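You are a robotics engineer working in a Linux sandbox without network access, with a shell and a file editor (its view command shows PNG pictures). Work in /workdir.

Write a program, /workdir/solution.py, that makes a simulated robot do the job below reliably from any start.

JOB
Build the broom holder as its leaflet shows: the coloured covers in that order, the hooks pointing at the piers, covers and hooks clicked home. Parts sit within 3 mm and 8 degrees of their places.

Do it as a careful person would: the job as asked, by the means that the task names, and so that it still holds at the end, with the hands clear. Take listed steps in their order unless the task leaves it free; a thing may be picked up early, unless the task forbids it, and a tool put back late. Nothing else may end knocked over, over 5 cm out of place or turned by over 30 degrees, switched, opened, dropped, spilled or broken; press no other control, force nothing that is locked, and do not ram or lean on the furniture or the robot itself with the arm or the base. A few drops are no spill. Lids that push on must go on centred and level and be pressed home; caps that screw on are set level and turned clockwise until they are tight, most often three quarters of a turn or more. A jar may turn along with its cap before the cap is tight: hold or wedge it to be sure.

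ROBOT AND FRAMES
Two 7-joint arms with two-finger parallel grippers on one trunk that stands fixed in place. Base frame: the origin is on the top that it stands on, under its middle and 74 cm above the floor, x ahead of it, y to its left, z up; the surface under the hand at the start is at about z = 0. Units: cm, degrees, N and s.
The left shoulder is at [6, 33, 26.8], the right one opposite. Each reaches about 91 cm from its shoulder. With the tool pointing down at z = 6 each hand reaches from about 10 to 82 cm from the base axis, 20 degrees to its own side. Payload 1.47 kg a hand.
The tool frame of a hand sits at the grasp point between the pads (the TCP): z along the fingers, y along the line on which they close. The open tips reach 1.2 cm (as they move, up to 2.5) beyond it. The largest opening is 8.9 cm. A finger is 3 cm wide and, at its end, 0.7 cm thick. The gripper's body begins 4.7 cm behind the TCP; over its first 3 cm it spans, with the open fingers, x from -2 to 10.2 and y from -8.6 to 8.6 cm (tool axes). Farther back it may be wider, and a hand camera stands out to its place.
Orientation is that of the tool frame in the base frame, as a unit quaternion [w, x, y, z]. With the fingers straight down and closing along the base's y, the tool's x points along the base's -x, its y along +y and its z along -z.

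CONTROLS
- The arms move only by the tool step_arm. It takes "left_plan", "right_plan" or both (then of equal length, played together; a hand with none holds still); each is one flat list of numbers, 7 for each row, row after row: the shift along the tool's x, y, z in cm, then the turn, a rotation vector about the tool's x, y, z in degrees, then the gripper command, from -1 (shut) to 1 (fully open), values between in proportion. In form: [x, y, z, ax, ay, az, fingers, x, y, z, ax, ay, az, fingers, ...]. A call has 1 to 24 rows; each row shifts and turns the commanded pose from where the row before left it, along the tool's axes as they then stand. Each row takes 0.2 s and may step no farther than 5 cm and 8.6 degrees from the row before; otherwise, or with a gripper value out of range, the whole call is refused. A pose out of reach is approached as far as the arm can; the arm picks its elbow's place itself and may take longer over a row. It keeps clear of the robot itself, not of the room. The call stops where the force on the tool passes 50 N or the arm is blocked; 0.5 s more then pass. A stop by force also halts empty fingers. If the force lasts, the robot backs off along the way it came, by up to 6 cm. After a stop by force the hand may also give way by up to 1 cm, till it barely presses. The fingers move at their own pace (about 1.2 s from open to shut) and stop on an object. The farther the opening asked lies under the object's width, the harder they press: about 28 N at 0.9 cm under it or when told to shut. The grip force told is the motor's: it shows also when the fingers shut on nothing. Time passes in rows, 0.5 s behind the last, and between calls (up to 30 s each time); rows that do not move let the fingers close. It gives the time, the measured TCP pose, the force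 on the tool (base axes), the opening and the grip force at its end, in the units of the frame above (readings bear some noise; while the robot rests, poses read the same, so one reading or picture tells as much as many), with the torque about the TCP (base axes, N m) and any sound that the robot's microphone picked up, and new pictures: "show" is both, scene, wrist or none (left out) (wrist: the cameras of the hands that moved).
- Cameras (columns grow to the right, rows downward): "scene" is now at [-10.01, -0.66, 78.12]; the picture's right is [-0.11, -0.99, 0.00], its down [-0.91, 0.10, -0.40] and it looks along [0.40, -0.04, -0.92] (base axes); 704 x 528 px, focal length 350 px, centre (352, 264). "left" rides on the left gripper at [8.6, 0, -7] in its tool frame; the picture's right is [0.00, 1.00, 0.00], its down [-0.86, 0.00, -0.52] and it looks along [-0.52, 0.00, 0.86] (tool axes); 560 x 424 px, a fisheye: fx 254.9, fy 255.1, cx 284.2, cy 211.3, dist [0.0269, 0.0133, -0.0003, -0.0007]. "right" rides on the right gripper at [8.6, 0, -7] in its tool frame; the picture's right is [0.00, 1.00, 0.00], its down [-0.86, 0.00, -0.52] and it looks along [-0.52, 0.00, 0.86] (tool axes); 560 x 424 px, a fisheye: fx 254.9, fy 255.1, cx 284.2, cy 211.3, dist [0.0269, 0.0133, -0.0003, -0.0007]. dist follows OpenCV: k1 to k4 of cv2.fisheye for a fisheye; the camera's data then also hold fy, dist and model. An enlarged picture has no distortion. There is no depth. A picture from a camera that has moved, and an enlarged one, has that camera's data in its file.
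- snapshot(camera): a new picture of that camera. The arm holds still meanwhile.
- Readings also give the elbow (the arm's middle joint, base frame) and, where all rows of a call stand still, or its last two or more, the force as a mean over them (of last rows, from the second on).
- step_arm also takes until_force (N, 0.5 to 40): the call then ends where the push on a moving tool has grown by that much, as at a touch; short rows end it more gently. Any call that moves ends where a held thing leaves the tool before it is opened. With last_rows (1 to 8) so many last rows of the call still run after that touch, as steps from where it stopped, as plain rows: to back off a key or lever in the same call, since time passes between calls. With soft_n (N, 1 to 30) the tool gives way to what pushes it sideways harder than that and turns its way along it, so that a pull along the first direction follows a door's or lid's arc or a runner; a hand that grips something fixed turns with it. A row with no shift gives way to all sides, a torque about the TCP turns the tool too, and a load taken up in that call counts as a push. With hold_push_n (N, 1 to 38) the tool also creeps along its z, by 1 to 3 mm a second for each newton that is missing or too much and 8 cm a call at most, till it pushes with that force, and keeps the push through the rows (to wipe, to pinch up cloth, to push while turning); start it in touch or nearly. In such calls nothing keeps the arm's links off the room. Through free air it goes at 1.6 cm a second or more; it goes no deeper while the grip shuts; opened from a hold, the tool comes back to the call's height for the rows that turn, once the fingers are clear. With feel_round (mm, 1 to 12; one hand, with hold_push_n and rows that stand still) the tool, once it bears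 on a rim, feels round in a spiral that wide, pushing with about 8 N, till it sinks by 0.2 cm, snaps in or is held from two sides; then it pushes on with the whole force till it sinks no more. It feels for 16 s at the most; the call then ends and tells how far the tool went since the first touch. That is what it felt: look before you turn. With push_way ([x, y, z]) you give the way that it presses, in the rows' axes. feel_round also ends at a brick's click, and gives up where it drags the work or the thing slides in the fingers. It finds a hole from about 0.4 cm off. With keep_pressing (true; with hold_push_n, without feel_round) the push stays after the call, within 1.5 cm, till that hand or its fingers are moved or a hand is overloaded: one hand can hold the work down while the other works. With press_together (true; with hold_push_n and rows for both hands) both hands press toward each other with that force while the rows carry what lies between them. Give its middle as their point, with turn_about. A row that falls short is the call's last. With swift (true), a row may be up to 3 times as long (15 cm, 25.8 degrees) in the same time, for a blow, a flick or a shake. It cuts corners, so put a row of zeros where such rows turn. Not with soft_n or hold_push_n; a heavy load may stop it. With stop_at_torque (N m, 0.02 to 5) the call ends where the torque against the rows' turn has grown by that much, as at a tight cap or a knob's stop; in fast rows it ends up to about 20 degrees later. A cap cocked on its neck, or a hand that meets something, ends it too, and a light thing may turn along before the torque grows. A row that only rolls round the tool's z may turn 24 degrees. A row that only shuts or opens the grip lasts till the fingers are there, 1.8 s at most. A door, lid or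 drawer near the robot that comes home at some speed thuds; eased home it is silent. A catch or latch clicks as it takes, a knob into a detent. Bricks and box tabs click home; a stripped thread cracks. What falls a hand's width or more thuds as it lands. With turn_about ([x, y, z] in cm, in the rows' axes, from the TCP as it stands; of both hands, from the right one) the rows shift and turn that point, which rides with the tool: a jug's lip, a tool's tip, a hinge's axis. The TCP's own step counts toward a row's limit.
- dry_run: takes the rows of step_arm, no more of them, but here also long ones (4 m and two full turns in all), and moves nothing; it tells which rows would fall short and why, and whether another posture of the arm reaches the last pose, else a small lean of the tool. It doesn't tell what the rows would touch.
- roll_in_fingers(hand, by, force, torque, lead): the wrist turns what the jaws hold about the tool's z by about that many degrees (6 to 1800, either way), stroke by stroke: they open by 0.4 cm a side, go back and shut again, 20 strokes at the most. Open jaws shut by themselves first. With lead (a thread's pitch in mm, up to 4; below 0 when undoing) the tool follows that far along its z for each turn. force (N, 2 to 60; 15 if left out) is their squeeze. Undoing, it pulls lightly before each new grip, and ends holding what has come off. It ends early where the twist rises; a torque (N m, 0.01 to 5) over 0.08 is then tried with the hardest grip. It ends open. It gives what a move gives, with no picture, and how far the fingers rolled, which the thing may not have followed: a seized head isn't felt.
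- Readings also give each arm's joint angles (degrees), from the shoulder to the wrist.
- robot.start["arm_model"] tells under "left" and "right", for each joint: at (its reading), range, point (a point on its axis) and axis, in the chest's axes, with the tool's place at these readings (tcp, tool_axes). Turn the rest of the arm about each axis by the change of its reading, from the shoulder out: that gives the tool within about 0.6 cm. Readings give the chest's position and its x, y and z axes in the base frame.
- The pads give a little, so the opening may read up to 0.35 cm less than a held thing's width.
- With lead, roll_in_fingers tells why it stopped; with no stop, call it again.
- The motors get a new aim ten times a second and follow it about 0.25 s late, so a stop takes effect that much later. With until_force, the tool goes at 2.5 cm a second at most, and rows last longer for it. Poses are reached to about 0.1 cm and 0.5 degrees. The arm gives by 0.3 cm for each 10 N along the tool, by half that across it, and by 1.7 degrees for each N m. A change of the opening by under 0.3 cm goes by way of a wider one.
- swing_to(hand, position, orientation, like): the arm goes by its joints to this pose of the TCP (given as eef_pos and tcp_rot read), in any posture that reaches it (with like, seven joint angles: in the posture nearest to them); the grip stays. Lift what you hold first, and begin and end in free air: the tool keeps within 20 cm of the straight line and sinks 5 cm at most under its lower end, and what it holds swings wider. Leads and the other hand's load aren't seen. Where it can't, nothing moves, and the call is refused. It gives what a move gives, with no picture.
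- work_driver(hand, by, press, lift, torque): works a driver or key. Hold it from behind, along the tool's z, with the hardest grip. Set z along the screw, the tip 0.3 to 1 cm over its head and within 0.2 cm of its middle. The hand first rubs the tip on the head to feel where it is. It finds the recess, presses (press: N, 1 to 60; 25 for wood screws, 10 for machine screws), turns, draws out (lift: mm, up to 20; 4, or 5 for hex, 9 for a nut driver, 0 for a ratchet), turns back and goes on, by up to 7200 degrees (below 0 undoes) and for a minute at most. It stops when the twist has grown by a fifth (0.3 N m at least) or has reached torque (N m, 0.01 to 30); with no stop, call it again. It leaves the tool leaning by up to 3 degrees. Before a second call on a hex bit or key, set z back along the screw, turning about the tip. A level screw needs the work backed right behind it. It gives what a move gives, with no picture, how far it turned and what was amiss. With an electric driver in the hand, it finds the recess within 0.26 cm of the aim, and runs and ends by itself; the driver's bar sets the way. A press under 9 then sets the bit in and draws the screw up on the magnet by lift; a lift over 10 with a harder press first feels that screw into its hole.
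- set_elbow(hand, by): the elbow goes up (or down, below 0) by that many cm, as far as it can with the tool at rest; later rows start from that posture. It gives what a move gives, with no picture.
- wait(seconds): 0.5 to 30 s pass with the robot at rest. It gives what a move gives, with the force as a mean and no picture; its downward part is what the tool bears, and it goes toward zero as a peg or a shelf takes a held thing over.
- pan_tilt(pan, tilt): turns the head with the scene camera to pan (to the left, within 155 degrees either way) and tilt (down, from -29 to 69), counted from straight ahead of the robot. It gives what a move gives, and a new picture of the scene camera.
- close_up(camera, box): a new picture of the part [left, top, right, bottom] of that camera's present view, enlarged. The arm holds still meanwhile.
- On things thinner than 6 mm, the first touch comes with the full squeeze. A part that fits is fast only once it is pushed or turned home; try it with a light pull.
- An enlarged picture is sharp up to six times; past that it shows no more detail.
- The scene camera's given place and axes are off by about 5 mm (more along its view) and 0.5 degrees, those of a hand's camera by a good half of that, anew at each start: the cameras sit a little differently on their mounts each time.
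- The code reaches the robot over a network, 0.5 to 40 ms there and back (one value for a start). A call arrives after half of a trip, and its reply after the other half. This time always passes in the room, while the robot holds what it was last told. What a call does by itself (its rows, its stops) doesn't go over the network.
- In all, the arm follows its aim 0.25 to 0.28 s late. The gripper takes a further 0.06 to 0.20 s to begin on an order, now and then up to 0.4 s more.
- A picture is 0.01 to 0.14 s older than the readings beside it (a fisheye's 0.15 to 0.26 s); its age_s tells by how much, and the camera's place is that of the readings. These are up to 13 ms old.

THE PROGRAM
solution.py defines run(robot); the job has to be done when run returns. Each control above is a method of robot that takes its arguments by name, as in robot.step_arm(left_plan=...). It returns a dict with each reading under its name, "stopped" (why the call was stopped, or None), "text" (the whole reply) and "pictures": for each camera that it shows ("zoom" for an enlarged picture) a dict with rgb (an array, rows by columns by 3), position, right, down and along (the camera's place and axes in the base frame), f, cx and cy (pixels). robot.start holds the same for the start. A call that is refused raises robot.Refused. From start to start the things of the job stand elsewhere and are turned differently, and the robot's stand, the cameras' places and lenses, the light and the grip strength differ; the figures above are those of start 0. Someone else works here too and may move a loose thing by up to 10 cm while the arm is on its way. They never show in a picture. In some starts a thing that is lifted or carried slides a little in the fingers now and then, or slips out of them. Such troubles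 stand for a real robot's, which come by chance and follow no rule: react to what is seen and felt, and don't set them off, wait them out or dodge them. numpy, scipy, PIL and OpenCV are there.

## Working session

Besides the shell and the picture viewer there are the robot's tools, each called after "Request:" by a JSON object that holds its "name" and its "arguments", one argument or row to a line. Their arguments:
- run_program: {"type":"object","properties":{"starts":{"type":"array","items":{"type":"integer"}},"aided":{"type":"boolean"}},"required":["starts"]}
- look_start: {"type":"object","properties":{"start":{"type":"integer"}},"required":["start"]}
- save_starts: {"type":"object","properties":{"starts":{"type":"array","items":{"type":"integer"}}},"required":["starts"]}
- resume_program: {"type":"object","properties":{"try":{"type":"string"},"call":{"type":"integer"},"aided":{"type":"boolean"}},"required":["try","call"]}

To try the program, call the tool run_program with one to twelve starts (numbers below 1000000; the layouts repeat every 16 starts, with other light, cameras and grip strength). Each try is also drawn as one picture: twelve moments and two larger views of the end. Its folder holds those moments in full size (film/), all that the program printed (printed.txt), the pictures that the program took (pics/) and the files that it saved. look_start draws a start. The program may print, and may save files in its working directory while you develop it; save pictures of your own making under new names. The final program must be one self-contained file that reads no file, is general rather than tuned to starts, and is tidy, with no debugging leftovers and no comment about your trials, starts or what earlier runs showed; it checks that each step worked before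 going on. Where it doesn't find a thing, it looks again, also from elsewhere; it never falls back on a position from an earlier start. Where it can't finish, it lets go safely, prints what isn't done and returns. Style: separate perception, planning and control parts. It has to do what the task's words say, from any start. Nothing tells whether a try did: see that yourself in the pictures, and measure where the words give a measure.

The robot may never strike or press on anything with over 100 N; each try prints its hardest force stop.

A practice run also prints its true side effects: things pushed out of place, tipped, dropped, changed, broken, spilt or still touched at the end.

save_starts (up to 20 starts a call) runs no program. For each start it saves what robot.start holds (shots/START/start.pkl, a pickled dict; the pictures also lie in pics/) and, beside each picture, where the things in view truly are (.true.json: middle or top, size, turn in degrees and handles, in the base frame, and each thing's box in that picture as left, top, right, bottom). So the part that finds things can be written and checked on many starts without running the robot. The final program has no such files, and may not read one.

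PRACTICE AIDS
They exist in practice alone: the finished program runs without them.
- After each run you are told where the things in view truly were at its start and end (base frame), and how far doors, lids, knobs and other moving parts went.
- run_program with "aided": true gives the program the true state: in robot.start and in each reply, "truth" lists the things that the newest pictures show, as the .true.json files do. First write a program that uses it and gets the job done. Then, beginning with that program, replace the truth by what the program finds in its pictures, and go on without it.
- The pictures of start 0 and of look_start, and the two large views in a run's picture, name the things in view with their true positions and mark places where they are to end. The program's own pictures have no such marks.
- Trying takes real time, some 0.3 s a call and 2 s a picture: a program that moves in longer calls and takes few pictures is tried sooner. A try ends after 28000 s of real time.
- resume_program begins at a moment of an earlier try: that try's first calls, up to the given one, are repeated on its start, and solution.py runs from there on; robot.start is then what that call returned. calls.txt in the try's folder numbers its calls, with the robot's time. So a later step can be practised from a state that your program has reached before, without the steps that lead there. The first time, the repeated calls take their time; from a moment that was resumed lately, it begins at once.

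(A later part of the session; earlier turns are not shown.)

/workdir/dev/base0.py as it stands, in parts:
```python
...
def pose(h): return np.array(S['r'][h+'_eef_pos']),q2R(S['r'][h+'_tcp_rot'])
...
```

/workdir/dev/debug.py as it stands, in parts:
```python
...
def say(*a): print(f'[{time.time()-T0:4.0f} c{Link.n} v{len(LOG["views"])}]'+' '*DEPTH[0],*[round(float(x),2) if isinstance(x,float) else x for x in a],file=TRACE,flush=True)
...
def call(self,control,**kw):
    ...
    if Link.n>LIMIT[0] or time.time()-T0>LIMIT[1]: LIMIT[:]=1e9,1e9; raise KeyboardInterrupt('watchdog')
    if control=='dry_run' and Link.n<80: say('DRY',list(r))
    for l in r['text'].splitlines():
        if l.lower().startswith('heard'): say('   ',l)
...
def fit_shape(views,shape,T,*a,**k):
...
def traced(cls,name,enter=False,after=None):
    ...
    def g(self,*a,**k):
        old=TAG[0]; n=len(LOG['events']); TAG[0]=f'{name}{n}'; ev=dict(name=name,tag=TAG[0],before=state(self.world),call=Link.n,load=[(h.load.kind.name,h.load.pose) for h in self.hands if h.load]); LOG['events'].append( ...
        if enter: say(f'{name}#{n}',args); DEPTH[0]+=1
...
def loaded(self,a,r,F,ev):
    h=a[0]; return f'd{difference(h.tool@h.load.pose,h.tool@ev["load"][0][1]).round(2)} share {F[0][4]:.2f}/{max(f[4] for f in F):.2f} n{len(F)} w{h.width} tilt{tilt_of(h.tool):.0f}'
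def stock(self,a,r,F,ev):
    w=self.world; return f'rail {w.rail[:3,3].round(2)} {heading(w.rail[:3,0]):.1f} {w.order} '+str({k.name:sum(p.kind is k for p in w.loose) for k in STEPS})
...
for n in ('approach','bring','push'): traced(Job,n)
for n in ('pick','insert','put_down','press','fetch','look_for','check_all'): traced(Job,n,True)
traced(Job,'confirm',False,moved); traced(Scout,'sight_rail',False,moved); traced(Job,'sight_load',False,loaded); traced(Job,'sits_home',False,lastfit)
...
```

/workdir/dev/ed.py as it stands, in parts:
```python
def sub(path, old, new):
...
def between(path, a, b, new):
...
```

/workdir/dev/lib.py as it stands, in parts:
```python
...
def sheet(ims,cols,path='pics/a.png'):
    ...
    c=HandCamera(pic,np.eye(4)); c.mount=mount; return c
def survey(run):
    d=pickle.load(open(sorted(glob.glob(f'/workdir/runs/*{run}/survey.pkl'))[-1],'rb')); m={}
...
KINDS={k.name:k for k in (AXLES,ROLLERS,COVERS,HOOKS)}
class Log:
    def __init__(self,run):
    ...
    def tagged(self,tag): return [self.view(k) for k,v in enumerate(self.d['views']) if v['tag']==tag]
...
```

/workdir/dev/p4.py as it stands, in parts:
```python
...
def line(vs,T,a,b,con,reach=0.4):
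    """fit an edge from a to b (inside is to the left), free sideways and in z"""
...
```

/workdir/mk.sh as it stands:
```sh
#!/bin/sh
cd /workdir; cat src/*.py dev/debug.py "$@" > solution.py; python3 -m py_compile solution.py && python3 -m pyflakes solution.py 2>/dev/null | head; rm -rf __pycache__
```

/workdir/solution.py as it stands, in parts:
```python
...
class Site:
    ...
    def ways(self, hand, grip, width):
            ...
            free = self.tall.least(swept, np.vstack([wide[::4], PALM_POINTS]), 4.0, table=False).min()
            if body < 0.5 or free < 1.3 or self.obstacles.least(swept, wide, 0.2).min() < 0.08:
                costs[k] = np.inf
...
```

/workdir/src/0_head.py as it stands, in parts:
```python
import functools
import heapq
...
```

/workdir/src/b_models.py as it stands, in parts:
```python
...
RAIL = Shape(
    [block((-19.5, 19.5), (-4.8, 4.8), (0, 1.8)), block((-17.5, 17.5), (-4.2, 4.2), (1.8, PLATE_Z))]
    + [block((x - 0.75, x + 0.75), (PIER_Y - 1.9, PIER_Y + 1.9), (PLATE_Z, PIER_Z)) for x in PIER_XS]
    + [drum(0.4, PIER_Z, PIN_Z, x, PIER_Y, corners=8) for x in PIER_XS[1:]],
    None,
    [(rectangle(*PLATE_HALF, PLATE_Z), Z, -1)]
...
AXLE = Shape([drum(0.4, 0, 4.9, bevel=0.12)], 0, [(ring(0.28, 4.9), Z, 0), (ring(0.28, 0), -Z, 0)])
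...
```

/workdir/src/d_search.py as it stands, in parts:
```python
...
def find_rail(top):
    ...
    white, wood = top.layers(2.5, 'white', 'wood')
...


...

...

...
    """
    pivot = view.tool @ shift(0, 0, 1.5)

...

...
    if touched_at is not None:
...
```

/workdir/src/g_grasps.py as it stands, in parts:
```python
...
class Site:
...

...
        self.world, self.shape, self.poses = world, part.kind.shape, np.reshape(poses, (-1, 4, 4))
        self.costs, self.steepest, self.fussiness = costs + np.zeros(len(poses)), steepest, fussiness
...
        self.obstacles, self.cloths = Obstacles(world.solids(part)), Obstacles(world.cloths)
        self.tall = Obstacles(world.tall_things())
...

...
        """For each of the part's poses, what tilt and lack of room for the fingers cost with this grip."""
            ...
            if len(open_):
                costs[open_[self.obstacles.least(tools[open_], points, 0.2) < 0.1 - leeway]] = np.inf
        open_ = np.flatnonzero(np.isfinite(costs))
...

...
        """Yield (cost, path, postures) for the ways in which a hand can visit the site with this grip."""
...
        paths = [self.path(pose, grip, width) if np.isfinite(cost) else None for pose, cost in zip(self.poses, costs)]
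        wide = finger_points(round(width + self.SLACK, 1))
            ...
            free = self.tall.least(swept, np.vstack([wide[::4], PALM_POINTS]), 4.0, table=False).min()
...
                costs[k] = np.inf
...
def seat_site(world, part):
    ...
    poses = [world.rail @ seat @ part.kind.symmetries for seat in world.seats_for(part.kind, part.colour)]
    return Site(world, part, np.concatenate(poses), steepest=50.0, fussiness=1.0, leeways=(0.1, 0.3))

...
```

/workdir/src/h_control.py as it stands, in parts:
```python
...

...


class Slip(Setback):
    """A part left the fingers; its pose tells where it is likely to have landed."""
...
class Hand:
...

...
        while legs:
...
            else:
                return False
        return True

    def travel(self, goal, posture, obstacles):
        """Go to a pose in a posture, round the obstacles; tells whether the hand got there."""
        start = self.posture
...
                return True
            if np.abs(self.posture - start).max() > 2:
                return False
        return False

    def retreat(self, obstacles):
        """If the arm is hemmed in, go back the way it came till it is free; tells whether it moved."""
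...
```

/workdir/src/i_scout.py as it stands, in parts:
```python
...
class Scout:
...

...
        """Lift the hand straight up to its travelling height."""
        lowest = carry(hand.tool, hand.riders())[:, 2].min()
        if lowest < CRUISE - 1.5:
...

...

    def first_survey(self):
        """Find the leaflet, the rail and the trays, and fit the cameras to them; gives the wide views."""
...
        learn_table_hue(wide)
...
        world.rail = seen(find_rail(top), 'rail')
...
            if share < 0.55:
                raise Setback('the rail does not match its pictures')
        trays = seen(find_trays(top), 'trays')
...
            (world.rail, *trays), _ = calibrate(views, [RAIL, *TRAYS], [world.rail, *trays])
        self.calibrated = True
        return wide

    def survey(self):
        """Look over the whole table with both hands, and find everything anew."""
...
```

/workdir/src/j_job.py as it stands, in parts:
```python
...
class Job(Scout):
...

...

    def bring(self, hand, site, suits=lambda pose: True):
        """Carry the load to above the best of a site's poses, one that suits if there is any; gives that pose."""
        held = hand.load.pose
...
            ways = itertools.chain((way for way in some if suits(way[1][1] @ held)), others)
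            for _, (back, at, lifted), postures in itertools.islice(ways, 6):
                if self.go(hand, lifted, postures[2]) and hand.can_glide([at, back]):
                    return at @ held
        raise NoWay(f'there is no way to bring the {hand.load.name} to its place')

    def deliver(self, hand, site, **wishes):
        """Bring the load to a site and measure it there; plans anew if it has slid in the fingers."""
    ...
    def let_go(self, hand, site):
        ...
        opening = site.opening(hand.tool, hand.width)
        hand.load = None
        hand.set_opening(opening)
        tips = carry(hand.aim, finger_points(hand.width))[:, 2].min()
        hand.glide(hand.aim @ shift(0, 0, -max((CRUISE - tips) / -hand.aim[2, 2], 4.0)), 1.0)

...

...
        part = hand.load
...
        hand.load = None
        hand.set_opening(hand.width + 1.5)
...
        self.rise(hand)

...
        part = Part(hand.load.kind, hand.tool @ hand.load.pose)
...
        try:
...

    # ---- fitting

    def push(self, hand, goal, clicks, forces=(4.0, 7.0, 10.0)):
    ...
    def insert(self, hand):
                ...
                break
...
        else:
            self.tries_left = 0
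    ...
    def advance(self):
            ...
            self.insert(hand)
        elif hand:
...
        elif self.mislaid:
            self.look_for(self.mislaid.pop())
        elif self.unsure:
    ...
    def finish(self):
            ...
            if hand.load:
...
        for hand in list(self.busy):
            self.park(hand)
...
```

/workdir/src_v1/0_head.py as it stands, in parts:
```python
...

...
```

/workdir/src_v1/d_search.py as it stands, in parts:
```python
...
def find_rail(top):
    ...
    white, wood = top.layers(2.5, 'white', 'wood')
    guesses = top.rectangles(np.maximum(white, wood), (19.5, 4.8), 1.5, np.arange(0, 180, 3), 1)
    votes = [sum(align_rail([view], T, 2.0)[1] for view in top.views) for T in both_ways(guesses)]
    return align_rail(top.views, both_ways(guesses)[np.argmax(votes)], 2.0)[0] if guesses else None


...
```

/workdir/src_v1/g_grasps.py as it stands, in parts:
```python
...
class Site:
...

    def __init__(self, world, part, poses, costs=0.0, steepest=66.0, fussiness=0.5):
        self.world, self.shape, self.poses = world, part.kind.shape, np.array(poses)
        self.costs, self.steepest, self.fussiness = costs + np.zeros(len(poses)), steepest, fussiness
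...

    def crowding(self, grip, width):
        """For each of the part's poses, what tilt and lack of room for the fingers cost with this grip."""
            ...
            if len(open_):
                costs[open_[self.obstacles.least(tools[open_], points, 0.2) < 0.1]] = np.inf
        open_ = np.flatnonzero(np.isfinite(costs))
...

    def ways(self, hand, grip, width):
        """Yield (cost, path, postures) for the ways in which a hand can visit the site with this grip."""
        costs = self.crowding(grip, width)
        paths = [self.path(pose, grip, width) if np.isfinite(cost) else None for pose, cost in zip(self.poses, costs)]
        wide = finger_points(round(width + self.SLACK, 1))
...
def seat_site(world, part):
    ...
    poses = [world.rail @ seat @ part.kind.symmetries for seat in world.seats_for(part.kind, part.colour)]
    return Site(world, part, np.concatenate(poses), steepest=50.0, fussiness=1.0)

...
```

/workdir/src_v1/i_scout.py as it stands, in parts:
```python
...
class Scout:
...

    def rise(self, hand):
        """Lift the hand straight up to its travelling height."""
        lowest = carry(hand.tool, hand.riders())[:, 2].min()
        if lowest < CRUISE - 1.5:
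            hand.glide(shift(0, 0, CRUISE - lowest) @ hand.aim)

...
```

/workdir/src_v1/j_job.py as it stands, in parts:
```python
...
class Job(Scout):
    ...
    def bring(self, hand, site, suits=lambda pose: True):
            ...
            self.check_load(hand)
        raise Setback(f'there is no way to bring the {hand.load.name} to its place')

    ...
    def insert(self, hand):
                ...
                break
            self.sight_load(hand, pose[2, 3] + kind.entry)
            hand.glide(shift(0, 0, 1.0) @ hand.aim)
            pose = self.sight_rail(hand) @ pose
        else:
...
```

View /workdir/pics/a.png

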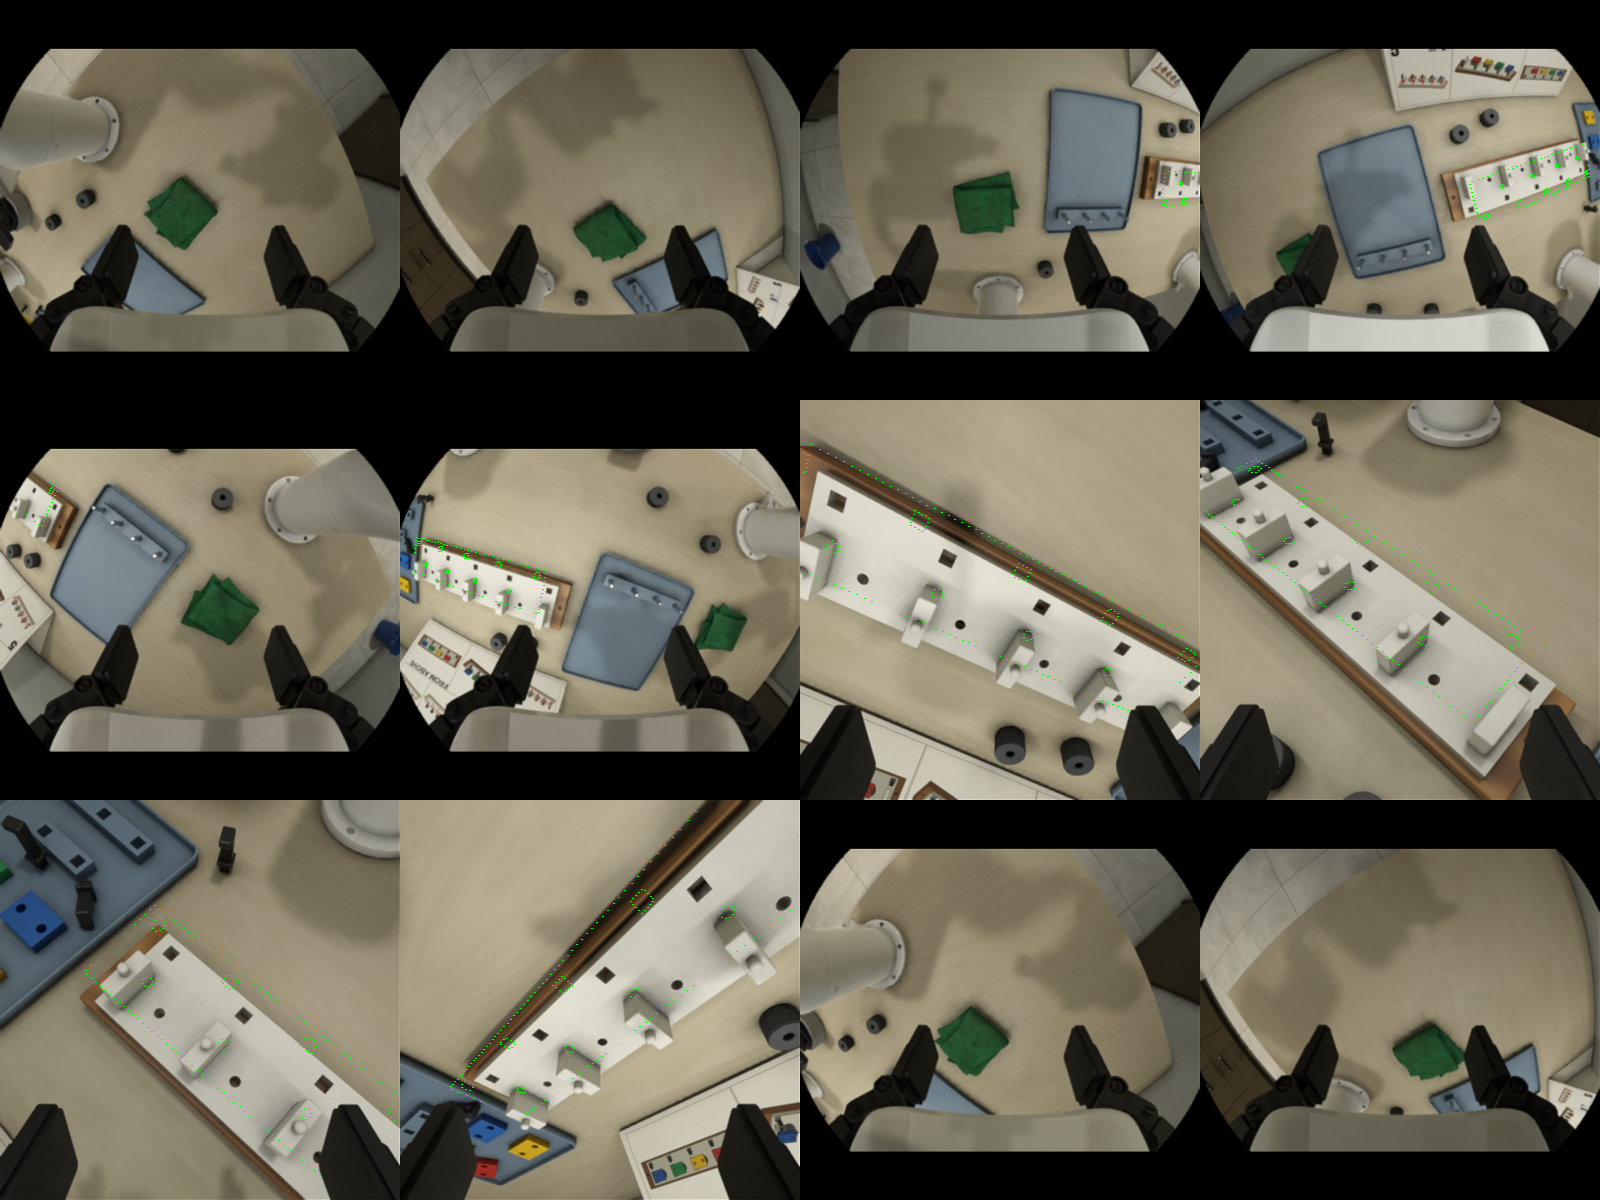

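Request:
{"name": "resume_program", "arguments": {
  "try": "014_start225",
  "call": 226
}}

```text
start 225: the program ran to its end; ended at 377 s after 10 calls; force stops 0; side effects: br roller3 is still touched; picture: runs/015_start225/film.png
truly, at the start (base frame, cm): holder rail middle [37.5, 1.7, 3.5], turned -89.0 degrees; steel axle middle [30.3, 41.4, 2.9], turned -92.0 degrees; rubber roller middle [50.9, 27.2, 1.8], turned -162.0 degrees; steel axle middle [30.2, 37.0, 2.9], turned -92.0 degrees; rubber roller middle [17.3, 15.3, 1.4], turned -161.0 degrees; steel axle middle [30.1, 32.6, 2.9], turned -92.0 degrees; rubber roller middle [48.7, 3.9, 1.4], turned -134.0 degrees; steel axle middle [29.9, 28.2, 2.9], turned -92.0 degrees; rubber roller middle [21.0, 36.4, 1.4], turned -124.0 degrees; red cover middle [49.3, -39.5, 1.0], turned -98.0 degrees; yellow cover middle [48.9, -31.0, 1.0], turned -94.0 degrees; green cover middle [41.2, -38.9, 1.0], turned -94.0 degrees; blue cover middle [41.9, -30.5, 1.0], turned -94.0 degrees; cloth hook middle [29.3, -18.4, 2.3], turned -87.0 degrees; cloth hook middle [29.4, -33.7, 2.8], turned -94.0 degrees; cloth hook middle [16.2, -27.4, 2.3], turned 17.0 degrees
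truly, at the end (base frame, cm): holder rail middle [37.6, 1.6, 3.5], turned -89.0 degrees; steel axle middle [38.8, 12.7, 4.5], turned -79.0 degrees; rubber roller middle [50.9, 27.2, 1.8], turned -162.0 degrees; steel axle middle [38.9, 4.7, 4.5], turned -99.0 degrees; rubber roller middle [17.3, 15.3, 1.4], turned -161.0 degrees; steel axle middle [39.1, -3.3, 4.5], turned 163.0 degrees; rubber roller middle [48.7, 3.9, 1.4], turned -134.0 degrees; steel axle middle [39.2, -11.4, 4.5], turned -120.0 degrees; rubber roller middle [38.8, 4.4, 11.1], turned -107.0 degrees; red cover middle [49.3, -39.5, 1.0], turned -98.0 degrees; yellow cover middle [48.9, -31.0, 1.0], turned -94.0 degrees; green cover middle [41.2, -38.9, 1.0], turned -94.0 degrees; blue cover middle [41.9, -30.5, 1.0], turned -94.0 degrees; cloth hook middle [29.3, -18.4, 2.3], turned -87.0 degrees; cloth hook middle [29.4, -33.7, 2.8], turned -94.0 degrees; cloth hook middle [16.2, -27.4, 2.3], turned 17.0 degrees
['stopped', 'text', 't', 'left_eef_pos', 'left_tcp_rot', 'left_contact_force', 'left_ft_torque', 'left_grip_width', 'left_gripper_force', 'left_joint angles', 'left_elbow', 'right_eef_pos', 'right_tcp_rot', 'right_contact_force', 'right_ft_torque', 'right_grip_width', 'right_gripper_force', 'right_joint angles', 'right_elbow', "left joints allow a turn about the tool's z of", 'chest position', 'chest axes', 'pictures', 'arm_model']
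[ 40.1 -33.3 -35.9 160.2 155.4 -50.3 104.4] [20.95, 36.39, 12.59]
no [ 41. -16. -18. 147.  78.  -3.  28.] [53. 22. 24.]
ok [ 40. -19. -22. 149.  93. -12.  43.] [51. 30. 23.] [41.2, -19.0, -22.0, 148.4, 96.3, -12.7, 40.2] None
ok [ 40. -23. -25. 152. 109. -22.  58.] [46. 36. 20.] [39.0, -22.5, -24.0, 151.7, 110.4, -21.3, 57.0] None
ok [ 40. -26. -29. 155. 124. -31.  74.] [38. 39. 16.] [38.4, -25.7, -27.0, 154.6, 125.6, -30.7, 72.8] None
ok [ 40. -30. -32. 157. 140. -41.  89.] [30. 39. 13.] [40.8, -30.1, -32.8, 157.5, 139.6, -41.0, 89.5] None
ok [ 40. -19. -22. 149.  93. -12.  43.] [51. 30. 23.] [42.2, -19.3, -23.0, 148.6, 95.6, -12.8, 40.6] None
ok [ 41. -16. -18. 147.  78.  -3.  28.] [53. 22. 24.] [41.0, -15.9, -18.3, 147.0, 75.6, -2.9, 29.7] None
ok [ 41. -12. -14. 144.  62.   7.  12.] [52. 14. 24.] [43.0, -12.3, -16.6, 144.1, 60.5, 6.5, 13.6] None
ok [ 41.  -5.  -7. 138.  31.  26. -18.] [46.  4. 19.] [44.4, -5.1, -10.9, 138.4, 30.7, 26.0, -18.0] None
ok [ 41.   2.   0. 133.   0.  45. -49.] [39.  4. 12.] [47.3, 1.8, -6.2, 133.2, 0.3, 44.8, -49.1] None
```

```bash
cd /workdir; cat dev/ed.py; cat > /tmp/e1.py <<'E'
exec(open('/workdir/dev/ed.py').read())
# --- held part
s=open(D).read(); s=s[:s.index('def find_load(')]
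s+='''def find_load(view, kind, guess, touched_at=None):
    """The pose of a held part; touched_at is the height that a touch suggests for it.

    A slide shows only in the edges that run across the picture, so these alone are judged.
    """
    pivot = view.tool @ shift(0, 0, 1.5)

    def fit(height, angle, doubts, toll, firmness=0.0):
        start = pivot @ turn(Y, angle) @ inverse(pivot) @ guess
        start[2, 3] = height
        stiffness = jaw_stiffness(view.tool, start, *doubts) + firmness * np.diag([0, 0, 1, 0, 0, 0])
        T = fit_shape([view], kind.shape, start, stiffness, (0.3, 0.15, 0.08, 0.05))[0]
        sighting = Sighting(view, kind.shape, T, 0.05)
        across = sighting.normals[:, 1] ** 2 + 0.02
        return across @ sighting.agreement(T) / max(across.sum(), 5) - toll - 0.004 * abs(angle), T

    fits, angles = [fit(guess[2, 3], 0, (0.04, 0.3, 3), 0.0)], (0, -7, 7, -14, 14, -23, 23)
    if touched_at is not None:
        fits += [fit(touched_at, angle, (0.15, 0.3, 4), -0.1 * (angle == 0), 400.0) for angle in angles]
    if max(share for share, _ in fits) < (0.45 if kind is AXLES else 0.7):
        slides = itertools.product((0, 0.4, 0.8, 1.2, 1.6, -0.4), angles)
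        fits += [fit(guess[2, 3] - drop, angle, (0.12, 0.3, 4), 0.1) for drop, angle in slides]
    share, T = max(fits, key=lambda fit: fit[0])
    return T if share > 0.35 else guess


'''
open(D,'w').write(s)
between(J,"    def sight_load(","    def deliver(",'''    def sight_load(self, hand, lower=None):
        """Measure how the part sits in the fingers; a touch may suggest how much lower it is than thought."""
        guess, kind = hand.tool @ hand.load.pose, hand.load.kind
        view = hand.view(carry(guess, kind.shape.middle), 4.0)
        guess = view.tool @ hand.load.pose
        hand.load.pose = inverse(view.tool) @ find_load(view, kind, guess, None if lower is None else guess[2, 3] - lower)

    def bring(self, hand, site, suits=lambda pose: True):
        """Carry the load to above the best of a site's poses, one that suits if there is any; gives that pose."""
        held = hand.load.pose
        for leeway in site.leeways:
            some, others = itertools.tee(itertools.islice(site.ways(hand, inverse(held), hand.width, leeway), 16))
            ways = itertools.chain((way for way in some if suits(way[1][1] @ held)), others)
            for _, (back, at, lifted), postures in itertools.islice(ways, 6):
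                if self.go(hand, lifted, postures[2]) and hand.can_glide([at, back]):
                    return at @ held
        raise Setback(f'there is no way to bring the {hand.load.name} to its place')

''')
sub(J,'''            self.sight_load(hand, pose[2, 3] + kind.entry)
            hand.glide(shift(0, 0, 1.5 + max(above - kind.entry, 0)) @ hover, 0.5)
''','''            self.rise(hand, 0.5)
            self.sight_load(hand, above - kind.entry)
''')
sub(I,'''    def rise(self, hand):
''','''    def rise(self, hand, pace=2.0):
''')
sub(I,"hand.glide(shift(0, 0, CRUISE - lowest) @ hand.aim)","hand.glide(shift(0, 0, CRUISE - lowest) @ hand.aim, pace)")
sub(J,'''        elif hand:
            part = Part(hand.load.kind, hand.tool @ hand.load.pose)
            self.put_down(hand, resting_site(world, [hand], part, part.kind.rests))
''','''        elif hand:
            self.get_rid(hand)
''')
sub(J,'''    # ---- fitting
''','''    def set_down_here(self, hand):
        """Lower the load till it touches something, and let go."""
        part = hand.load
        hand.glide(shift(0, 0, -hand.aim[2, 3]) @ hand.aim, 0.4, until_force=2.5)
        hand.load = None
        hand.set_opening(hand.width + 1.5)
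        self.mislaid.append(Part(part.kind, hand.tool @ part.pose, part.colour))
        self.rise(hand)

    def get_rid(self, hand):
        """Put the load down somewhere, as well as the grip on it allows."""
        part = Part(hand.load.kind, hand.tool @ hand.load.pose)
        rests = (*part.kind.rests, (facing_down(0) @ hand.load.pose, 3.0))
        try:
            self.put_down(hand, resting_site(self.world, [hand], part, rests))
        except NoWay:
            self.set_down_here(hand)

    # ---- fitting
''')
sub(J,"raise Setback(f'there is no way to bring","raise NoWay(f'there is no way to bring")
sub(J,'''                hand.load = None
                hand.glide(shift(0, 0, -hand.aim[2, 3]) @ hand.aim, 0.5, until_force=3.0)
                hand.set_opening(hand.width + 1.5)
''','''                with contextlib.suppress(Setback):
                    self.get_rid(hand)
''')
sub(H,'''class Slip(Setback):''','''class NoWay(Setback):
    """No way was found to where a hand had to go."""


class Slip(Setback):''')
# --- legs
between(H,"    def travel(","    def retreat(",'''    def follow(self, legs, goal):
        """Swing through some postures, the last of them to the goal; a long leg that is refused is halved."""
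        while legs:
            tool, posture = self.tool, self.posture
            if self.swing(self.arm.forward(legs[0][None])[2][0] if legs[1:] else goal, legs[0]):
                self.trail.append((tool, posture))
                legs = legs[1:]
            elif np.abs(self.posture - posture).max() < 1 and np.abs(legs[0] - posture).max() > 45:
                legs = [(posture + legs[0]) / 2] + legs
            else:
                return False
        return True

    def travel(self, goal, posture, obstacles):
        """Go to a pose in a posture, round the obstacles; tells whether the hand got there."""
        start = self.posture
        for route in itertools.islice(self.arm.routes(start, posture, obstacles, self.riders()), 6):
            if self.follow([leg for a, b in zip([start] + route, route) for leg in self.arm.legs(a, b)], goal):
                return True
            if np.abs(self.posture - start).max() > 2:
                return False
        return False

''')
# --- margins
sub(G,'''    def __init__(self, world, part, poses, costs=0.0, steepest=66.0, fussiness=0.5):
''','''    def __init__(self, world, part, poses, costs=0.0, steepest=66.0, fussiness=0.5, leeways=(0.1, 0.3, 1.0)):
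''')
sub(G,'''        self.obstacles, self.cloths =''','''        self.leeways = leeways  # by how much the fingers' margin may be cut, step by step, once the part is held
        self.obstacles, self.cloths =''')
sub(G,"def crowding(self, grip, width):","def crowding(self, grip, width, leeway=0.0):")
sub(G,"points, 0.2) < 0.1]]","points, 0.2) < 0.1 - leeway]]")
sub(G,"def ways(self, hand, grip, width):","def ways(self, hand, grip, width, leeway=0.0):")
sub(G,"costs = self.crowding(grip, width)\n","costs = self.crowding(grip, width, leeway)\n")
sub(G,"if body < 0.5 or free < 1.3 or self.obstacles.least(swept, wide, 0.2).min() < 0.08:","if min(body - 0.5, free - 1.3, self.obstacles.least(swept, wide, 0.2).min() - 0.08) < -leeway:")
sub(G,"steepest=50.0, fussiness=1.0)","steepest=50.0, fussiness=1.0, leeways=(0.1, 0.3))")
# --- first survey
between(I,"    def first_survey(","    def survey(",'''    def first_survey(self):
        """Find the leaflet, the rail and the trays, and fit the cameras to them; gives the wide views."""
        world, taken = self.world, {hand: self.wide_views(hand) for hand in self.hands}
        wide = [view for views in taken.values() for view in views]
        learn_table_hue(wide)
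        world.leaflet = seen(find_leaflet(TopView(wide, world.fixtures)), 'leaflet')
        top = TopView(wide, world.tall_things())
        world.rail = seen(find_rail(top), 'rail')
        for hand in self.hands[::-1]:
            taken[hand] += self.rail_views(hand)
            starts = [align_rail([view], world.rail, 2.0)[:1] for view in taken[hand]]
            (world.rail,), share = calibrate(taken[hand], [RAIL], [world.rail], starts)
            if share < 0.55:
                raise Setback('the rail does not match its pictures')
        trays = seen(find_trays(top), 'trays')
        for views in taken.values():
            (world.rail, *trays), _ = calibrate(views, [RAIL, *TRAYS], [world.rail, *trays])
        self.calibrated = True
        return wide

''')
sub(D,'''    guesses = top.rectangles(np.maximum(white, wood), (19.5, 4.8), 1.5, np.arange(0, 180, 3), 1)
    votes = [sum(align_rail([view], T, 2.0)[1] for view in top.views) for T in both_ways(guesses)]
    return align_rail(top.views, both_ways(guesses)[np.argmax(votes)], 2.0)[0] if guesses else None
''','''    guesses = both_ways(top.rectangles(np.maximum(white, wood), (19.5, 4.8), 1.5, np.arange(0, 180, 3), 2, 0.2))
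    votes = [sum(align_rail([view], T, 2.0)[1] for view in top.views) for T in guesses]
    return align_rail(top.views, guesses[np.argmax(votes)], 2.0)[0] if guesses else None
''')
sub('/workdir/src/0_head.py','import functools','import contextlib\nimport functools')
E
python3 /tmp/e1.py; cat src/0_head.py; cat > dev/q4.py <<'E'
exec(open('/workdir/dev/lib.py').read())
for run in sys.argv[1:]:
  L=Log(run)
  for n,e in enumerate(L.events):
    if isinstance(e,dict) and e['name']=='sight_load' and L.events[n-2]['name']=='insert' and L.events[n-3]['name']=='confirm':
        view=L.tagged(e['tag'])[0]; kind=KINDS[e['load'][0][0]]
        guess=view.tool@e['load'][0][1]; pivot = view.tool @ shift(0, 0, 1.5); out=[]
        T0=find_load(view,kind,guess)
        for drop,ang in ((0.3,0),(0.7,0),(1.2,0),(0.4,8),(0.4,-8),(0,15)):
            g=shift(0,0,drop)@pivot@turn(Y,ang)@inverse(pivot)@T0
            a=difference(find_load(view,kind,g),T0); b=difference(find_load(view,kind,g,T0[2,3]),T0)
            out.append('%.2f/%.0f>%.2f/%.0f'%(np.linalg.norm(a[:3]),np.linalg.norm(a[3:]),np.linalg.norm(b[:3]),np.linalg.norm(b[3:])))
        print(run[-3:],n,kind.name,difference(T0,guess).round(2)[:4],*out)
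E
timeout 500 python3 dev/q4.py 014_start224 014_start225 014_start226
```

```text
def sub(path, old, new):
    path='/workdir/'+path; s=open(path).read(); assert s.count(old)==1,(path,old,s.count(old)); open(path,'w').write(s.replace(old,new))
def between(path, a, b, new):
    path='/workdir/'+path; s=open(path).read(); i=s.index(a); j=s.index(b,i) if b else len(s); open(path,'w').write(s[:i]+new+s[j:])
A,B,C,D,E,F,G,H,I,J=['src/'+n+'.py' for n in 'a_geometry b_models c_edges d_search e_world f_arms g_grasps h_control i_scout j_job'.split()]
import functools
import heapq
import itertools
from collections import Counter
from dataclasses import dataclass

import cv2
import numpy as np
from scipy import ndimage
from scipy.spatial import ConvexHull
from scipy.spatial.transform import Rotation

224 12 axle [-0.03 -0.    0.06 -0.04] 0.36/6>0.03/1 0.34/7>0.03/1 0.29/7>0.76/22 0.54/8>0.02/1 0.36/6>0.04/1 0.43/7>1.70/30
224 39 axle [-0.02  0.    0.05  0.01] 0.31/6>1.16/23 0.28/6>0.03/1 0.24/6>0.03/1 0.55/8>1.15/22 0.32/5>0.76/14 0.17/1>1.25/22
225 12 axle [-0.01 -0.01 -0.18 -0.23] 0.02/0>0.00/0 0.02/0>0.00/0 0.00/0>0.00/0 0.56/7>0.46/6 0.56/8>0.01/0 0.87/15>0.00/0
225 25 axle [-0.01 -0.05 -0.   -0.86] 0.30/0>0.00/0 0.02/0>0.00/0 0.00/0>0.00/0 0.66/7>0.46/6 0.66/8>0.01/0 0.84/15>0.00/0
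225 35 axle [ 0.    0.02 -0.02  0.23] 0.31/0>0.01/0 0.68/0>0.01/0 0.01/0>0.01/0 0.59/8>0.00/0 0.60/8>0.02/0 0.82/15>0.01/0
225 45 axle [0.01 0.02 0.   0.39] 0.33/6>0.00/0 0.66/0>0.00/0 0.00/0>0.00/0 0.66/7>0.01/0 0.56/8>0.01/0 0.83/15>0.00/0
226 15 axle [-0.01 -0.03 -0.12 -0.56] 0.02/0>0.01/0 0.02/0>0.01/0 1.13/0>0.01/0 0.67/7>0.49/7 0.04/0>0.01/0 0.86/15>0.01/0
226 25 axle [-0.01  0.02  0.01  0.32] 0.27/2>0.01/0 0.02/0>0.01/0 0.01/0>0.01/0 0.58/7>0.46/7 0.59/9>0.08/1 0.82/15>0.01/0
226 35 axle [-0.01 -0.04  0.03 -0.76] 0.02/0>0.01/0 0.02/0>0.01/0 0.01/0>0.01/0 0.57/8>0.46/6 0.57/8>0.01/0 0.01/0>0.01/0
226 45 axle [-0.01 -0.06  0.01 -1.  ] 0.32/7>0.00/0 0.65/0>0.00/0 1.21/0>0.00/0 0.59/8>0.39/6 0.16/4>0.01/0 0.81/15>0.39/6
226 55 roller [-0.   -0.01  0.03 -0.18] 0.03/0>0.03/0 0.03/0>0.03/0 0.04/0>0.03/0 0.45/7>0.05/0 0.01/0>0.00/0 0.11/1>0.03/0Traceback (most recent call last):
  File "/tmp/e1.py", line 165, in <module>
    sub('/workdir/src/0_head.py','import functools','import contextlib\nimport functools')
    ~~~^^^^^^^^^^^^^^^^^^^^^^^^^^^^^^^^^^^^^^^^^^^^^^^^^^^^^^^^^^^^^^^^^^^^^^^^^^^^^^^^^^^
  File "<string>", line 2, in sub
FileNotFoundError: [Errno 2] No such file or directory: '/workdir//workdir/src/0_head.py'
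```

```bash
cd /workdir; sed -i 's/^import functools/import contextlib\nimport functools/' src/0_head.py; cat > dev/q5.py <<'E'
exec(open('/workdir/dev/lib.py').read())
import matplotlib; matplotlib.use('Agg'); import matplotlib.pyplot as plt
fig,ax=plt.subplots(5,2,figsize=(15,11)); k=0
for run in sys.argv[1:]:
  L=Log(run)
  for n,e in enumerate(L.events):
    if isinstance(e,dict) and e['name']=='sight_load' and L.events[n-2]['name']=='insert' and L.events[n-3]['name']=='confirm' and e['load'][0][0]=='axle':
        view=L.tagged(e['tag'])[0]; guess=view.tool@e['load'][0][1]; T=find_load(view,AXLES,guess)
        ds=np.arange(-1.6,1.6,0.02); out=[]
        for d in ds:
            P=shift(0,0,-d)@T; pts,nr,c=expected_edges(view,AXLE,P,spacing=3); W=carry(P,pts); px=view.project(W)[None]
            st=np.max([edge_strength(view,px+a*nr,nr,c)[0] for a in (-1,0,1)],0); mid=carry(P,AXLE.middle)[2]
            ac=np.abs(nr[:,1])>0.8
            out.append([np.median(st[ac&m]) if (ac&m).any() else 0 for m in (W[:,2]<mid,W[:,2]>mid)])
        a=ax.flat[k]; k+=1; a.plot(ds,out); a.set_ylim(0,0.4); a.axhline(0.035,c='k',lw=0.5); a.set_title(f'{run} {n}',fontsize=8)
plt.tight_layout(); plt.savefig('pics/a.png',dpi=80)
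E
timeout 500 python3 dev/q5.py 014_start224 014_start225 014_start226
```

```text
Traceback (most recent call last):
  File "/workdir/dev/q5.py", line 2, in <module>
    import matplotlib; matplotlib.use('Agg'); import matplotlib.pyplot as plt
    ^^^^^^^^^^^^^^^^^
ModuleNotFoundError: No module named 'matplotlib'
```

View /workdir/pics/a.png

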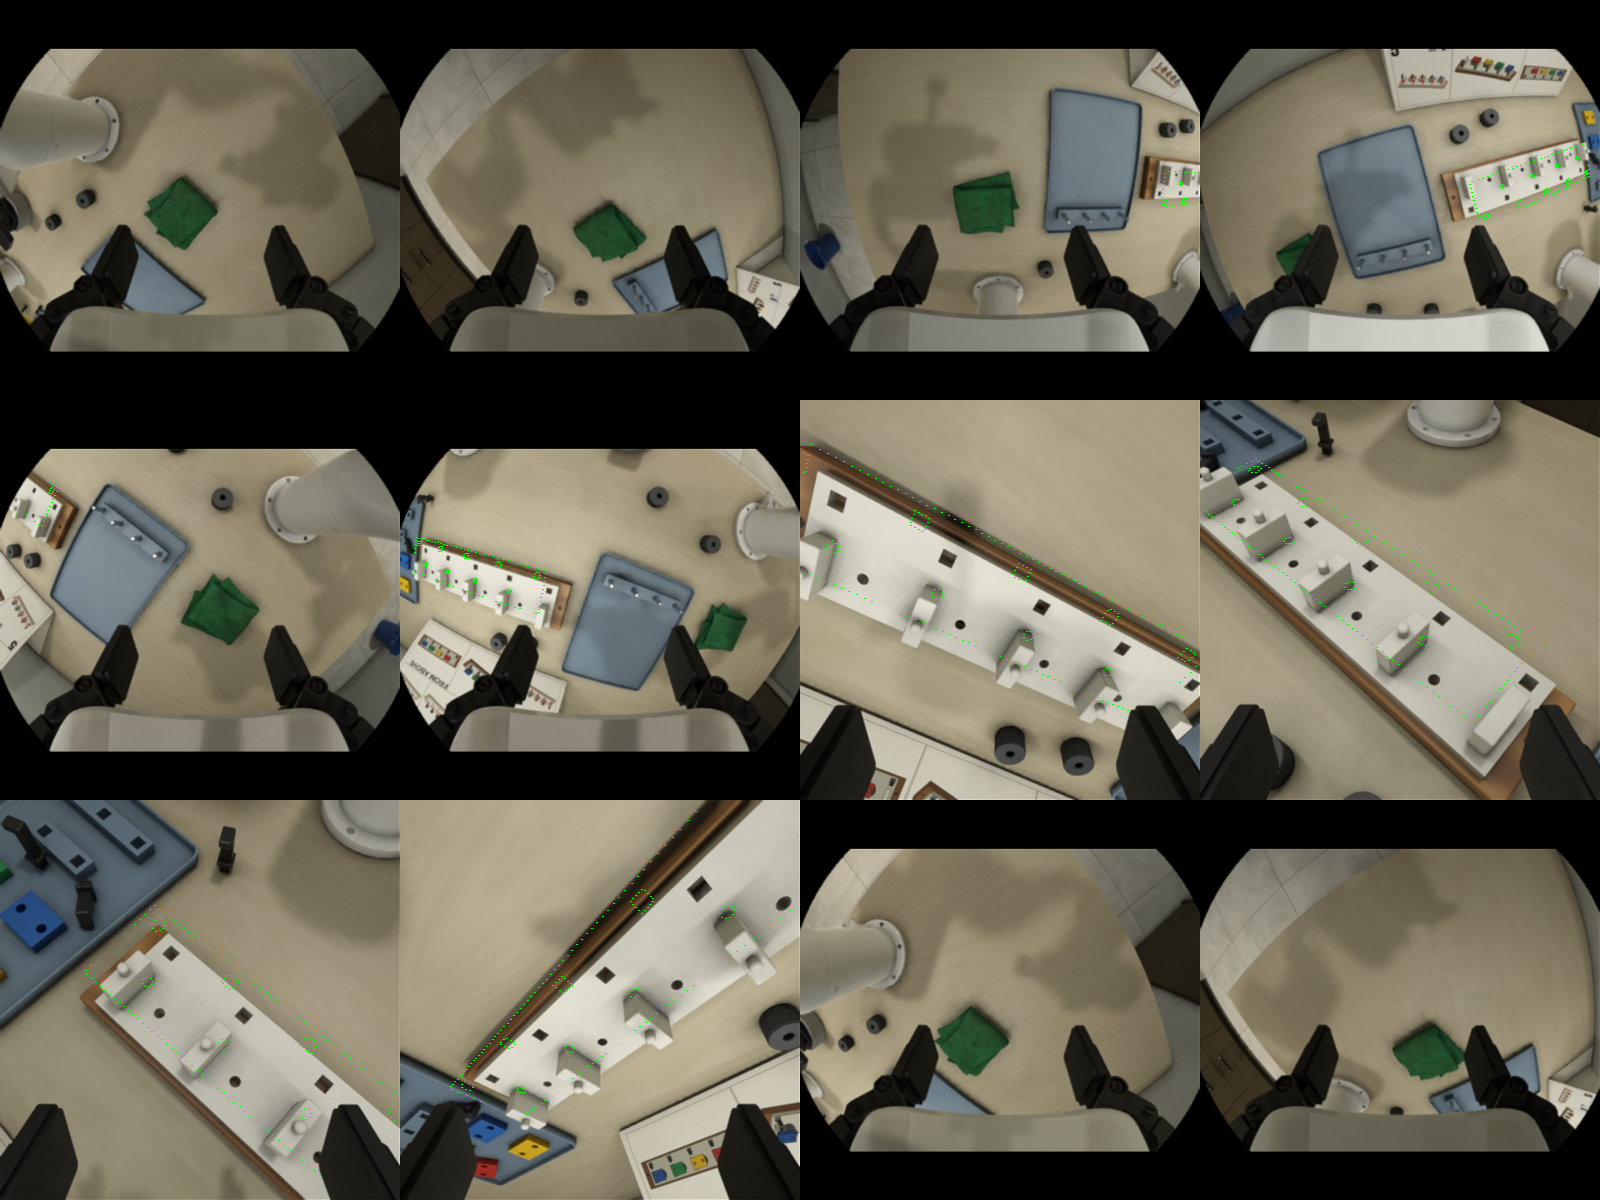

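```bash
cd /workdir; python3 - <<'E'
s=open('dev/q5.py').read()
s=s.replace("import matplotlib; matplotlib.use('Agg'); import matplotlib.pyplot as plt\nfig,ax=plt.subplots(5,2,figsize=(15,11)); k=0","ims=[]")
s=s[:s.index("        a=ax.flat")]+'''        im=np.full((150,640,3),255,np.uint8); out=np.array(out); cv2.line(im,(320,0),(320,150),(180,180,180)); cv2.line(im,(0,140-12),(640,140-12),(180,180,180))
        for col,y in zip(((0,0,255),(255,0,0)),out.T): cv2.polylines(im,[np.column_stack([np.arange(len(y))*4,140-np.minimum(y,0.4)*340]).astype(np.int32)],False,col)
        cv2.putText(im,f'{run} {n}',(5,15),0,0.5,(0,0,0)); ims.append(im)
sheet(ims,2)
'''
open('dev/q5.py','w').write(s)
E
timeout 500 python3 dev/q5.py 014_start224 014_start225 014_start226
```

```text
(no output)
```

View /workdir/pics/a.png

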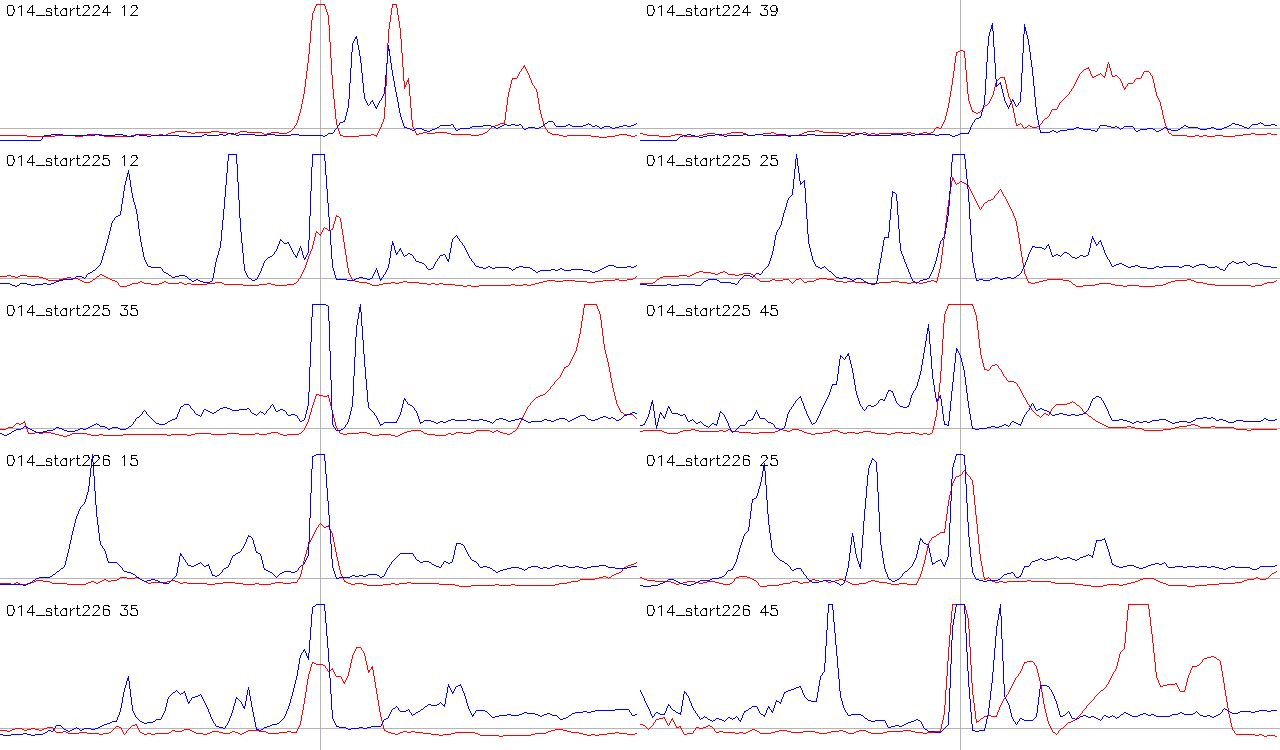

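```bash
cd /workdir; cat > /tmp/e2.py <<'E'
exec(open('/workdir/dev/ed.py').read())
between(D,"def find_load(",None,'''def shank_to_end(view, T):
    """The pose of a held axle, moved along itself till its free end is at the first edge on its smooth shank."""
    outward, middle = T[:3, 2] * np.sign(T[:3, 2] @ view.tool[:3, 2]), carry(T, AXLE.middle)
    points, normals, contrast = expected_edges(view, AXLE, T, spacing=3.0)
    end = (np.abs(normals[:, 1]) > 0.8) & ((carry(T, points) - middle) @ outward > 0)
    if end.sum() < 4 or angle_between(outward, middle - view.camera[:3, 3]) < 18:
        return T
    slides = np.arange(-1.0, 2.2, 0.02)
    pixels = view.project(carry(T, points[end]) + slides[:, None, None] * outward)
    edges = np.median(edge_strength(view, pixels, normals[end], contrast[end]), 1) > 0.06
    return shift(*outward * (slides[edges.argmax()] + 0.06)) @ T if edges.any() and not edges[0] else T


def find_load(view, kind, guess, touched_at=None):
    """The pose of a held part; touched_at is the height that a touch suggests for it.

    A slide shows only in the edges that run across the picture, so these alone are judged.
    """
    pivot = view.tool @ shift(0, 0, 1.5)

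    def fit(drop, angle):
        start = shift(0, 0, -drop) @ pivot @ turn(Y, angle) @ inverse(pivot) @ guess
        if kind is AXLES:
            start, doubts, reaches = shank_to_end(view, start), (0.02, 0.08, 0.7), (0.08, 0.05)
        else:
            doubts, reaches = (0.12, 0.3, 4) if drop or angle else (0.04, 0.3, 3), (0.3, 0.15, 0.08, 0.05)
        T = fit_shape([view], kind.shape, start, jaw_stiffness(view.tool, start, *doubts), reaches)[0]
        sighting = Sighting(view, kind.shape, T, 0.05)
        across = sighting.normals[:, 1] ** 2 + 0.02
        merit = across @ sighting.agreement(T) / max(across.sum(), 5)
        if touched_at is not None:
            merit -= (1.5 if kind is AXLES else 0.3) * min(abs(T[2, 3] - touched_at), 0.5)
        return merit - 0.08 * bool(drop or angle) - 0.006 * abs(angle), T

    merit, T = fit(0, 0)
    if kind is AXLES and (touched_at is not None or gap(T, guess)[0] > 0.25):
        slides = [(0, angle) for angle in np.arange(-24, 25, 1.5)]
    elif kind is not AXLES and (touched_at is not None or merit < 0.7):
        slides = itertools.product((0, 0.4, 0.8, 1.2, 1.6, -0.4), (0, -7, 7, -14, 14, -23, 23))
    else:
        slides = ()
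    return max([(merit, T), *itertools.starmap(fit, slides)], key=lambda fit: fit[0])[1]


''')
E
python3 /tmp/e2.py; timeout 500 python3 dev/q4.py 014_start224 014_start225 014_start226
```

```text
224 12 axle [-0.   -0.    0.08 -0.01] 0.32/4>0.00/0 0.32/4>0.00/0 0.02/0>0.02/0 0.55/8>0.09/1 0.42/5>0.42/5 0.89/15>0.32/4
224 39 axle [-0.01  0.    0.04  0.  ] 0.31/5>0.31/5 0.21/3>0.02/0 2.28/24>2.28/24 0.56/8>0.21/4 0.31/4>0.31/4 0.89/15>0.31/5
225 12 axle [-0.01 -0.01 -0.19 -0.02] 0.01/0>0.01/0 0.00/0>0.00/0 0.01/0>0.01/0 0.71/8>0.01/1 0.49/4>0.01/1 1.06/15>0.00/0
225 25 axle [-0.01 -0.    0.05 -0.16] 0.01/0>0.01/0 0.01/0>0.01/0 0.01/0>0.01/0 0.66/8>0.01/1 0.14/0>0.14/0 0.88/13>0.00/0
225 35 axle [ 0.    0.01 -0.02  0.03] 0.01/0>0.01/0 0.01/0>0.01/0 0.01/0>0.01/0 0.59/8>0.09/0 0.03/1>0.03/1 0.01/0>0.01/0
225 45 axle [ 0.01 -0.01  0.05 -0.06] 0.01/0>0.01/0 0.01/0>0.01/0 0.01/0>0.01/0 0.68/8>0.02/1 0.12/0>0.12/0 0.56/7>0.01/0
226 15 axle [-0.01 -0.01 -0.12 -0.22] 0.01/0>0.01/0 0.02/0>0.02/0 0.02/0>0.02/0 0.71/8>0.04/1 0.64/5>0.01/1 1.17/17>0.01/0
226 25 axle [-0.01 -0.01  0.07 -0.06] 0.45/4>0.01/0 0.45/4>0.01/0 0.45/4>0.01/0 0.68/8>0.02/1 0.13/0>0.13/0 0.97/15>0.01/0
226 35 axle [-0.01 -0.    0.08 -0.1 ] 0.01/0>0.01/0 0.02/0>0.02/0 0.02/0>0.02/0 0.64/8>0.01/1 0.14/0>0.14/0 0.89/13>0.01/0
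226 45 axle [-0.01 -0.01  0.05 -0.27] 0.01/0>0.01/0 0.01/0>0.01/0 0.01/0>0.01/0 0.57/8>0.01/1 0.10/0>0.10/0 1.04/18>0.08/1
226 55 roller [-0.   -0.01  0.03 -0.18] 0.03/0>0.03/0 0.03/0>0.03/0 0.04/0>0.04/0 0.45/7>0.11/1 0.01/0>0.01/0 0.11/1>0.11/1
```

```bash
cd /workdir; cat > /tmp/e3.py <<'E'
exec(open('/workdir/dev/ed.py').read())
between(D,"    merit, T = fit(0, 0)",None,'''    merit, T = fit(0, 0)
    if touched_at is None and (kind is AXLES or merit > 0.7):
        return T
    drops, angles = ([0], np.arange(-24, 25, 1.5)) if kind is AXLES else (np.arange(-1, 5) * 0.4, np.arange(-3, 4) * 7.5)
    return max([(merit, T), *itertools.starmap(fit, itertools.product(drops, angles))], key=lambda fit: fit[0])[1]


''')
sub('dev/debug.py',"n{len(F)} w{h.width} tilt{tilt_of(h.tool):.0f}'","n{len(F)} w{h.width} tilt{tilt_of(h.tool):.0f} '+true_off(self,h)")
sub('dev/debug.py',"def stock(self",'''def true_off(self,h):
    t=self.link.last.get('truth')
    if not t: return ''
    t=t['things'] if isinstance(t,dict) else t
    m=carry(h.tool,h.load.middle); t=[x for x in t if 'centre' in x]
    if not t: return ''
    x=min(t,key=lambda x:np.linalg.norm(x['centre']-m)); return f"TRUE {(x['centre']-m).round(2)} {x.get('size')}"
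def stock(self''')
sub('dev/debug.py',"load=[(h.load.kind.name,h.load.pose) for h in self.hands if h.load]);","load=[(h.load.kind.name,h.load.pose) for h in self.hands if h.load],hands={h.name:(h.posture,h.tool,h.width) for h in self.hands});")
sub('dev/debug.py',"    if control=='dry_run' and Link.n<80: say('DRY',list(r))\n","")
sub('dev/debug.py',"for n in ('pick','insert','put_down',","for n in ('pick','insert','put_down','get_rid','set_down_here',")
E
python3 /tmp/e3.py; ./mk.sh; python3 -c "
import json; d=json.load(open('/workdir/shots/0/pics/000_scene.true.json')); print(list(d), d['things'][1])"
```

```text
['time_s', 'things'] {'name': 'steel axle', 'centre': [18.3, 35.1, 2.9], 'size': [0.8, 0.8, 4.9], 'yaw': -90.0, 'tilt': 0, 'foot_top_z': [0.4, 5.3], 'box': [179, 294, 189, 302]}
```

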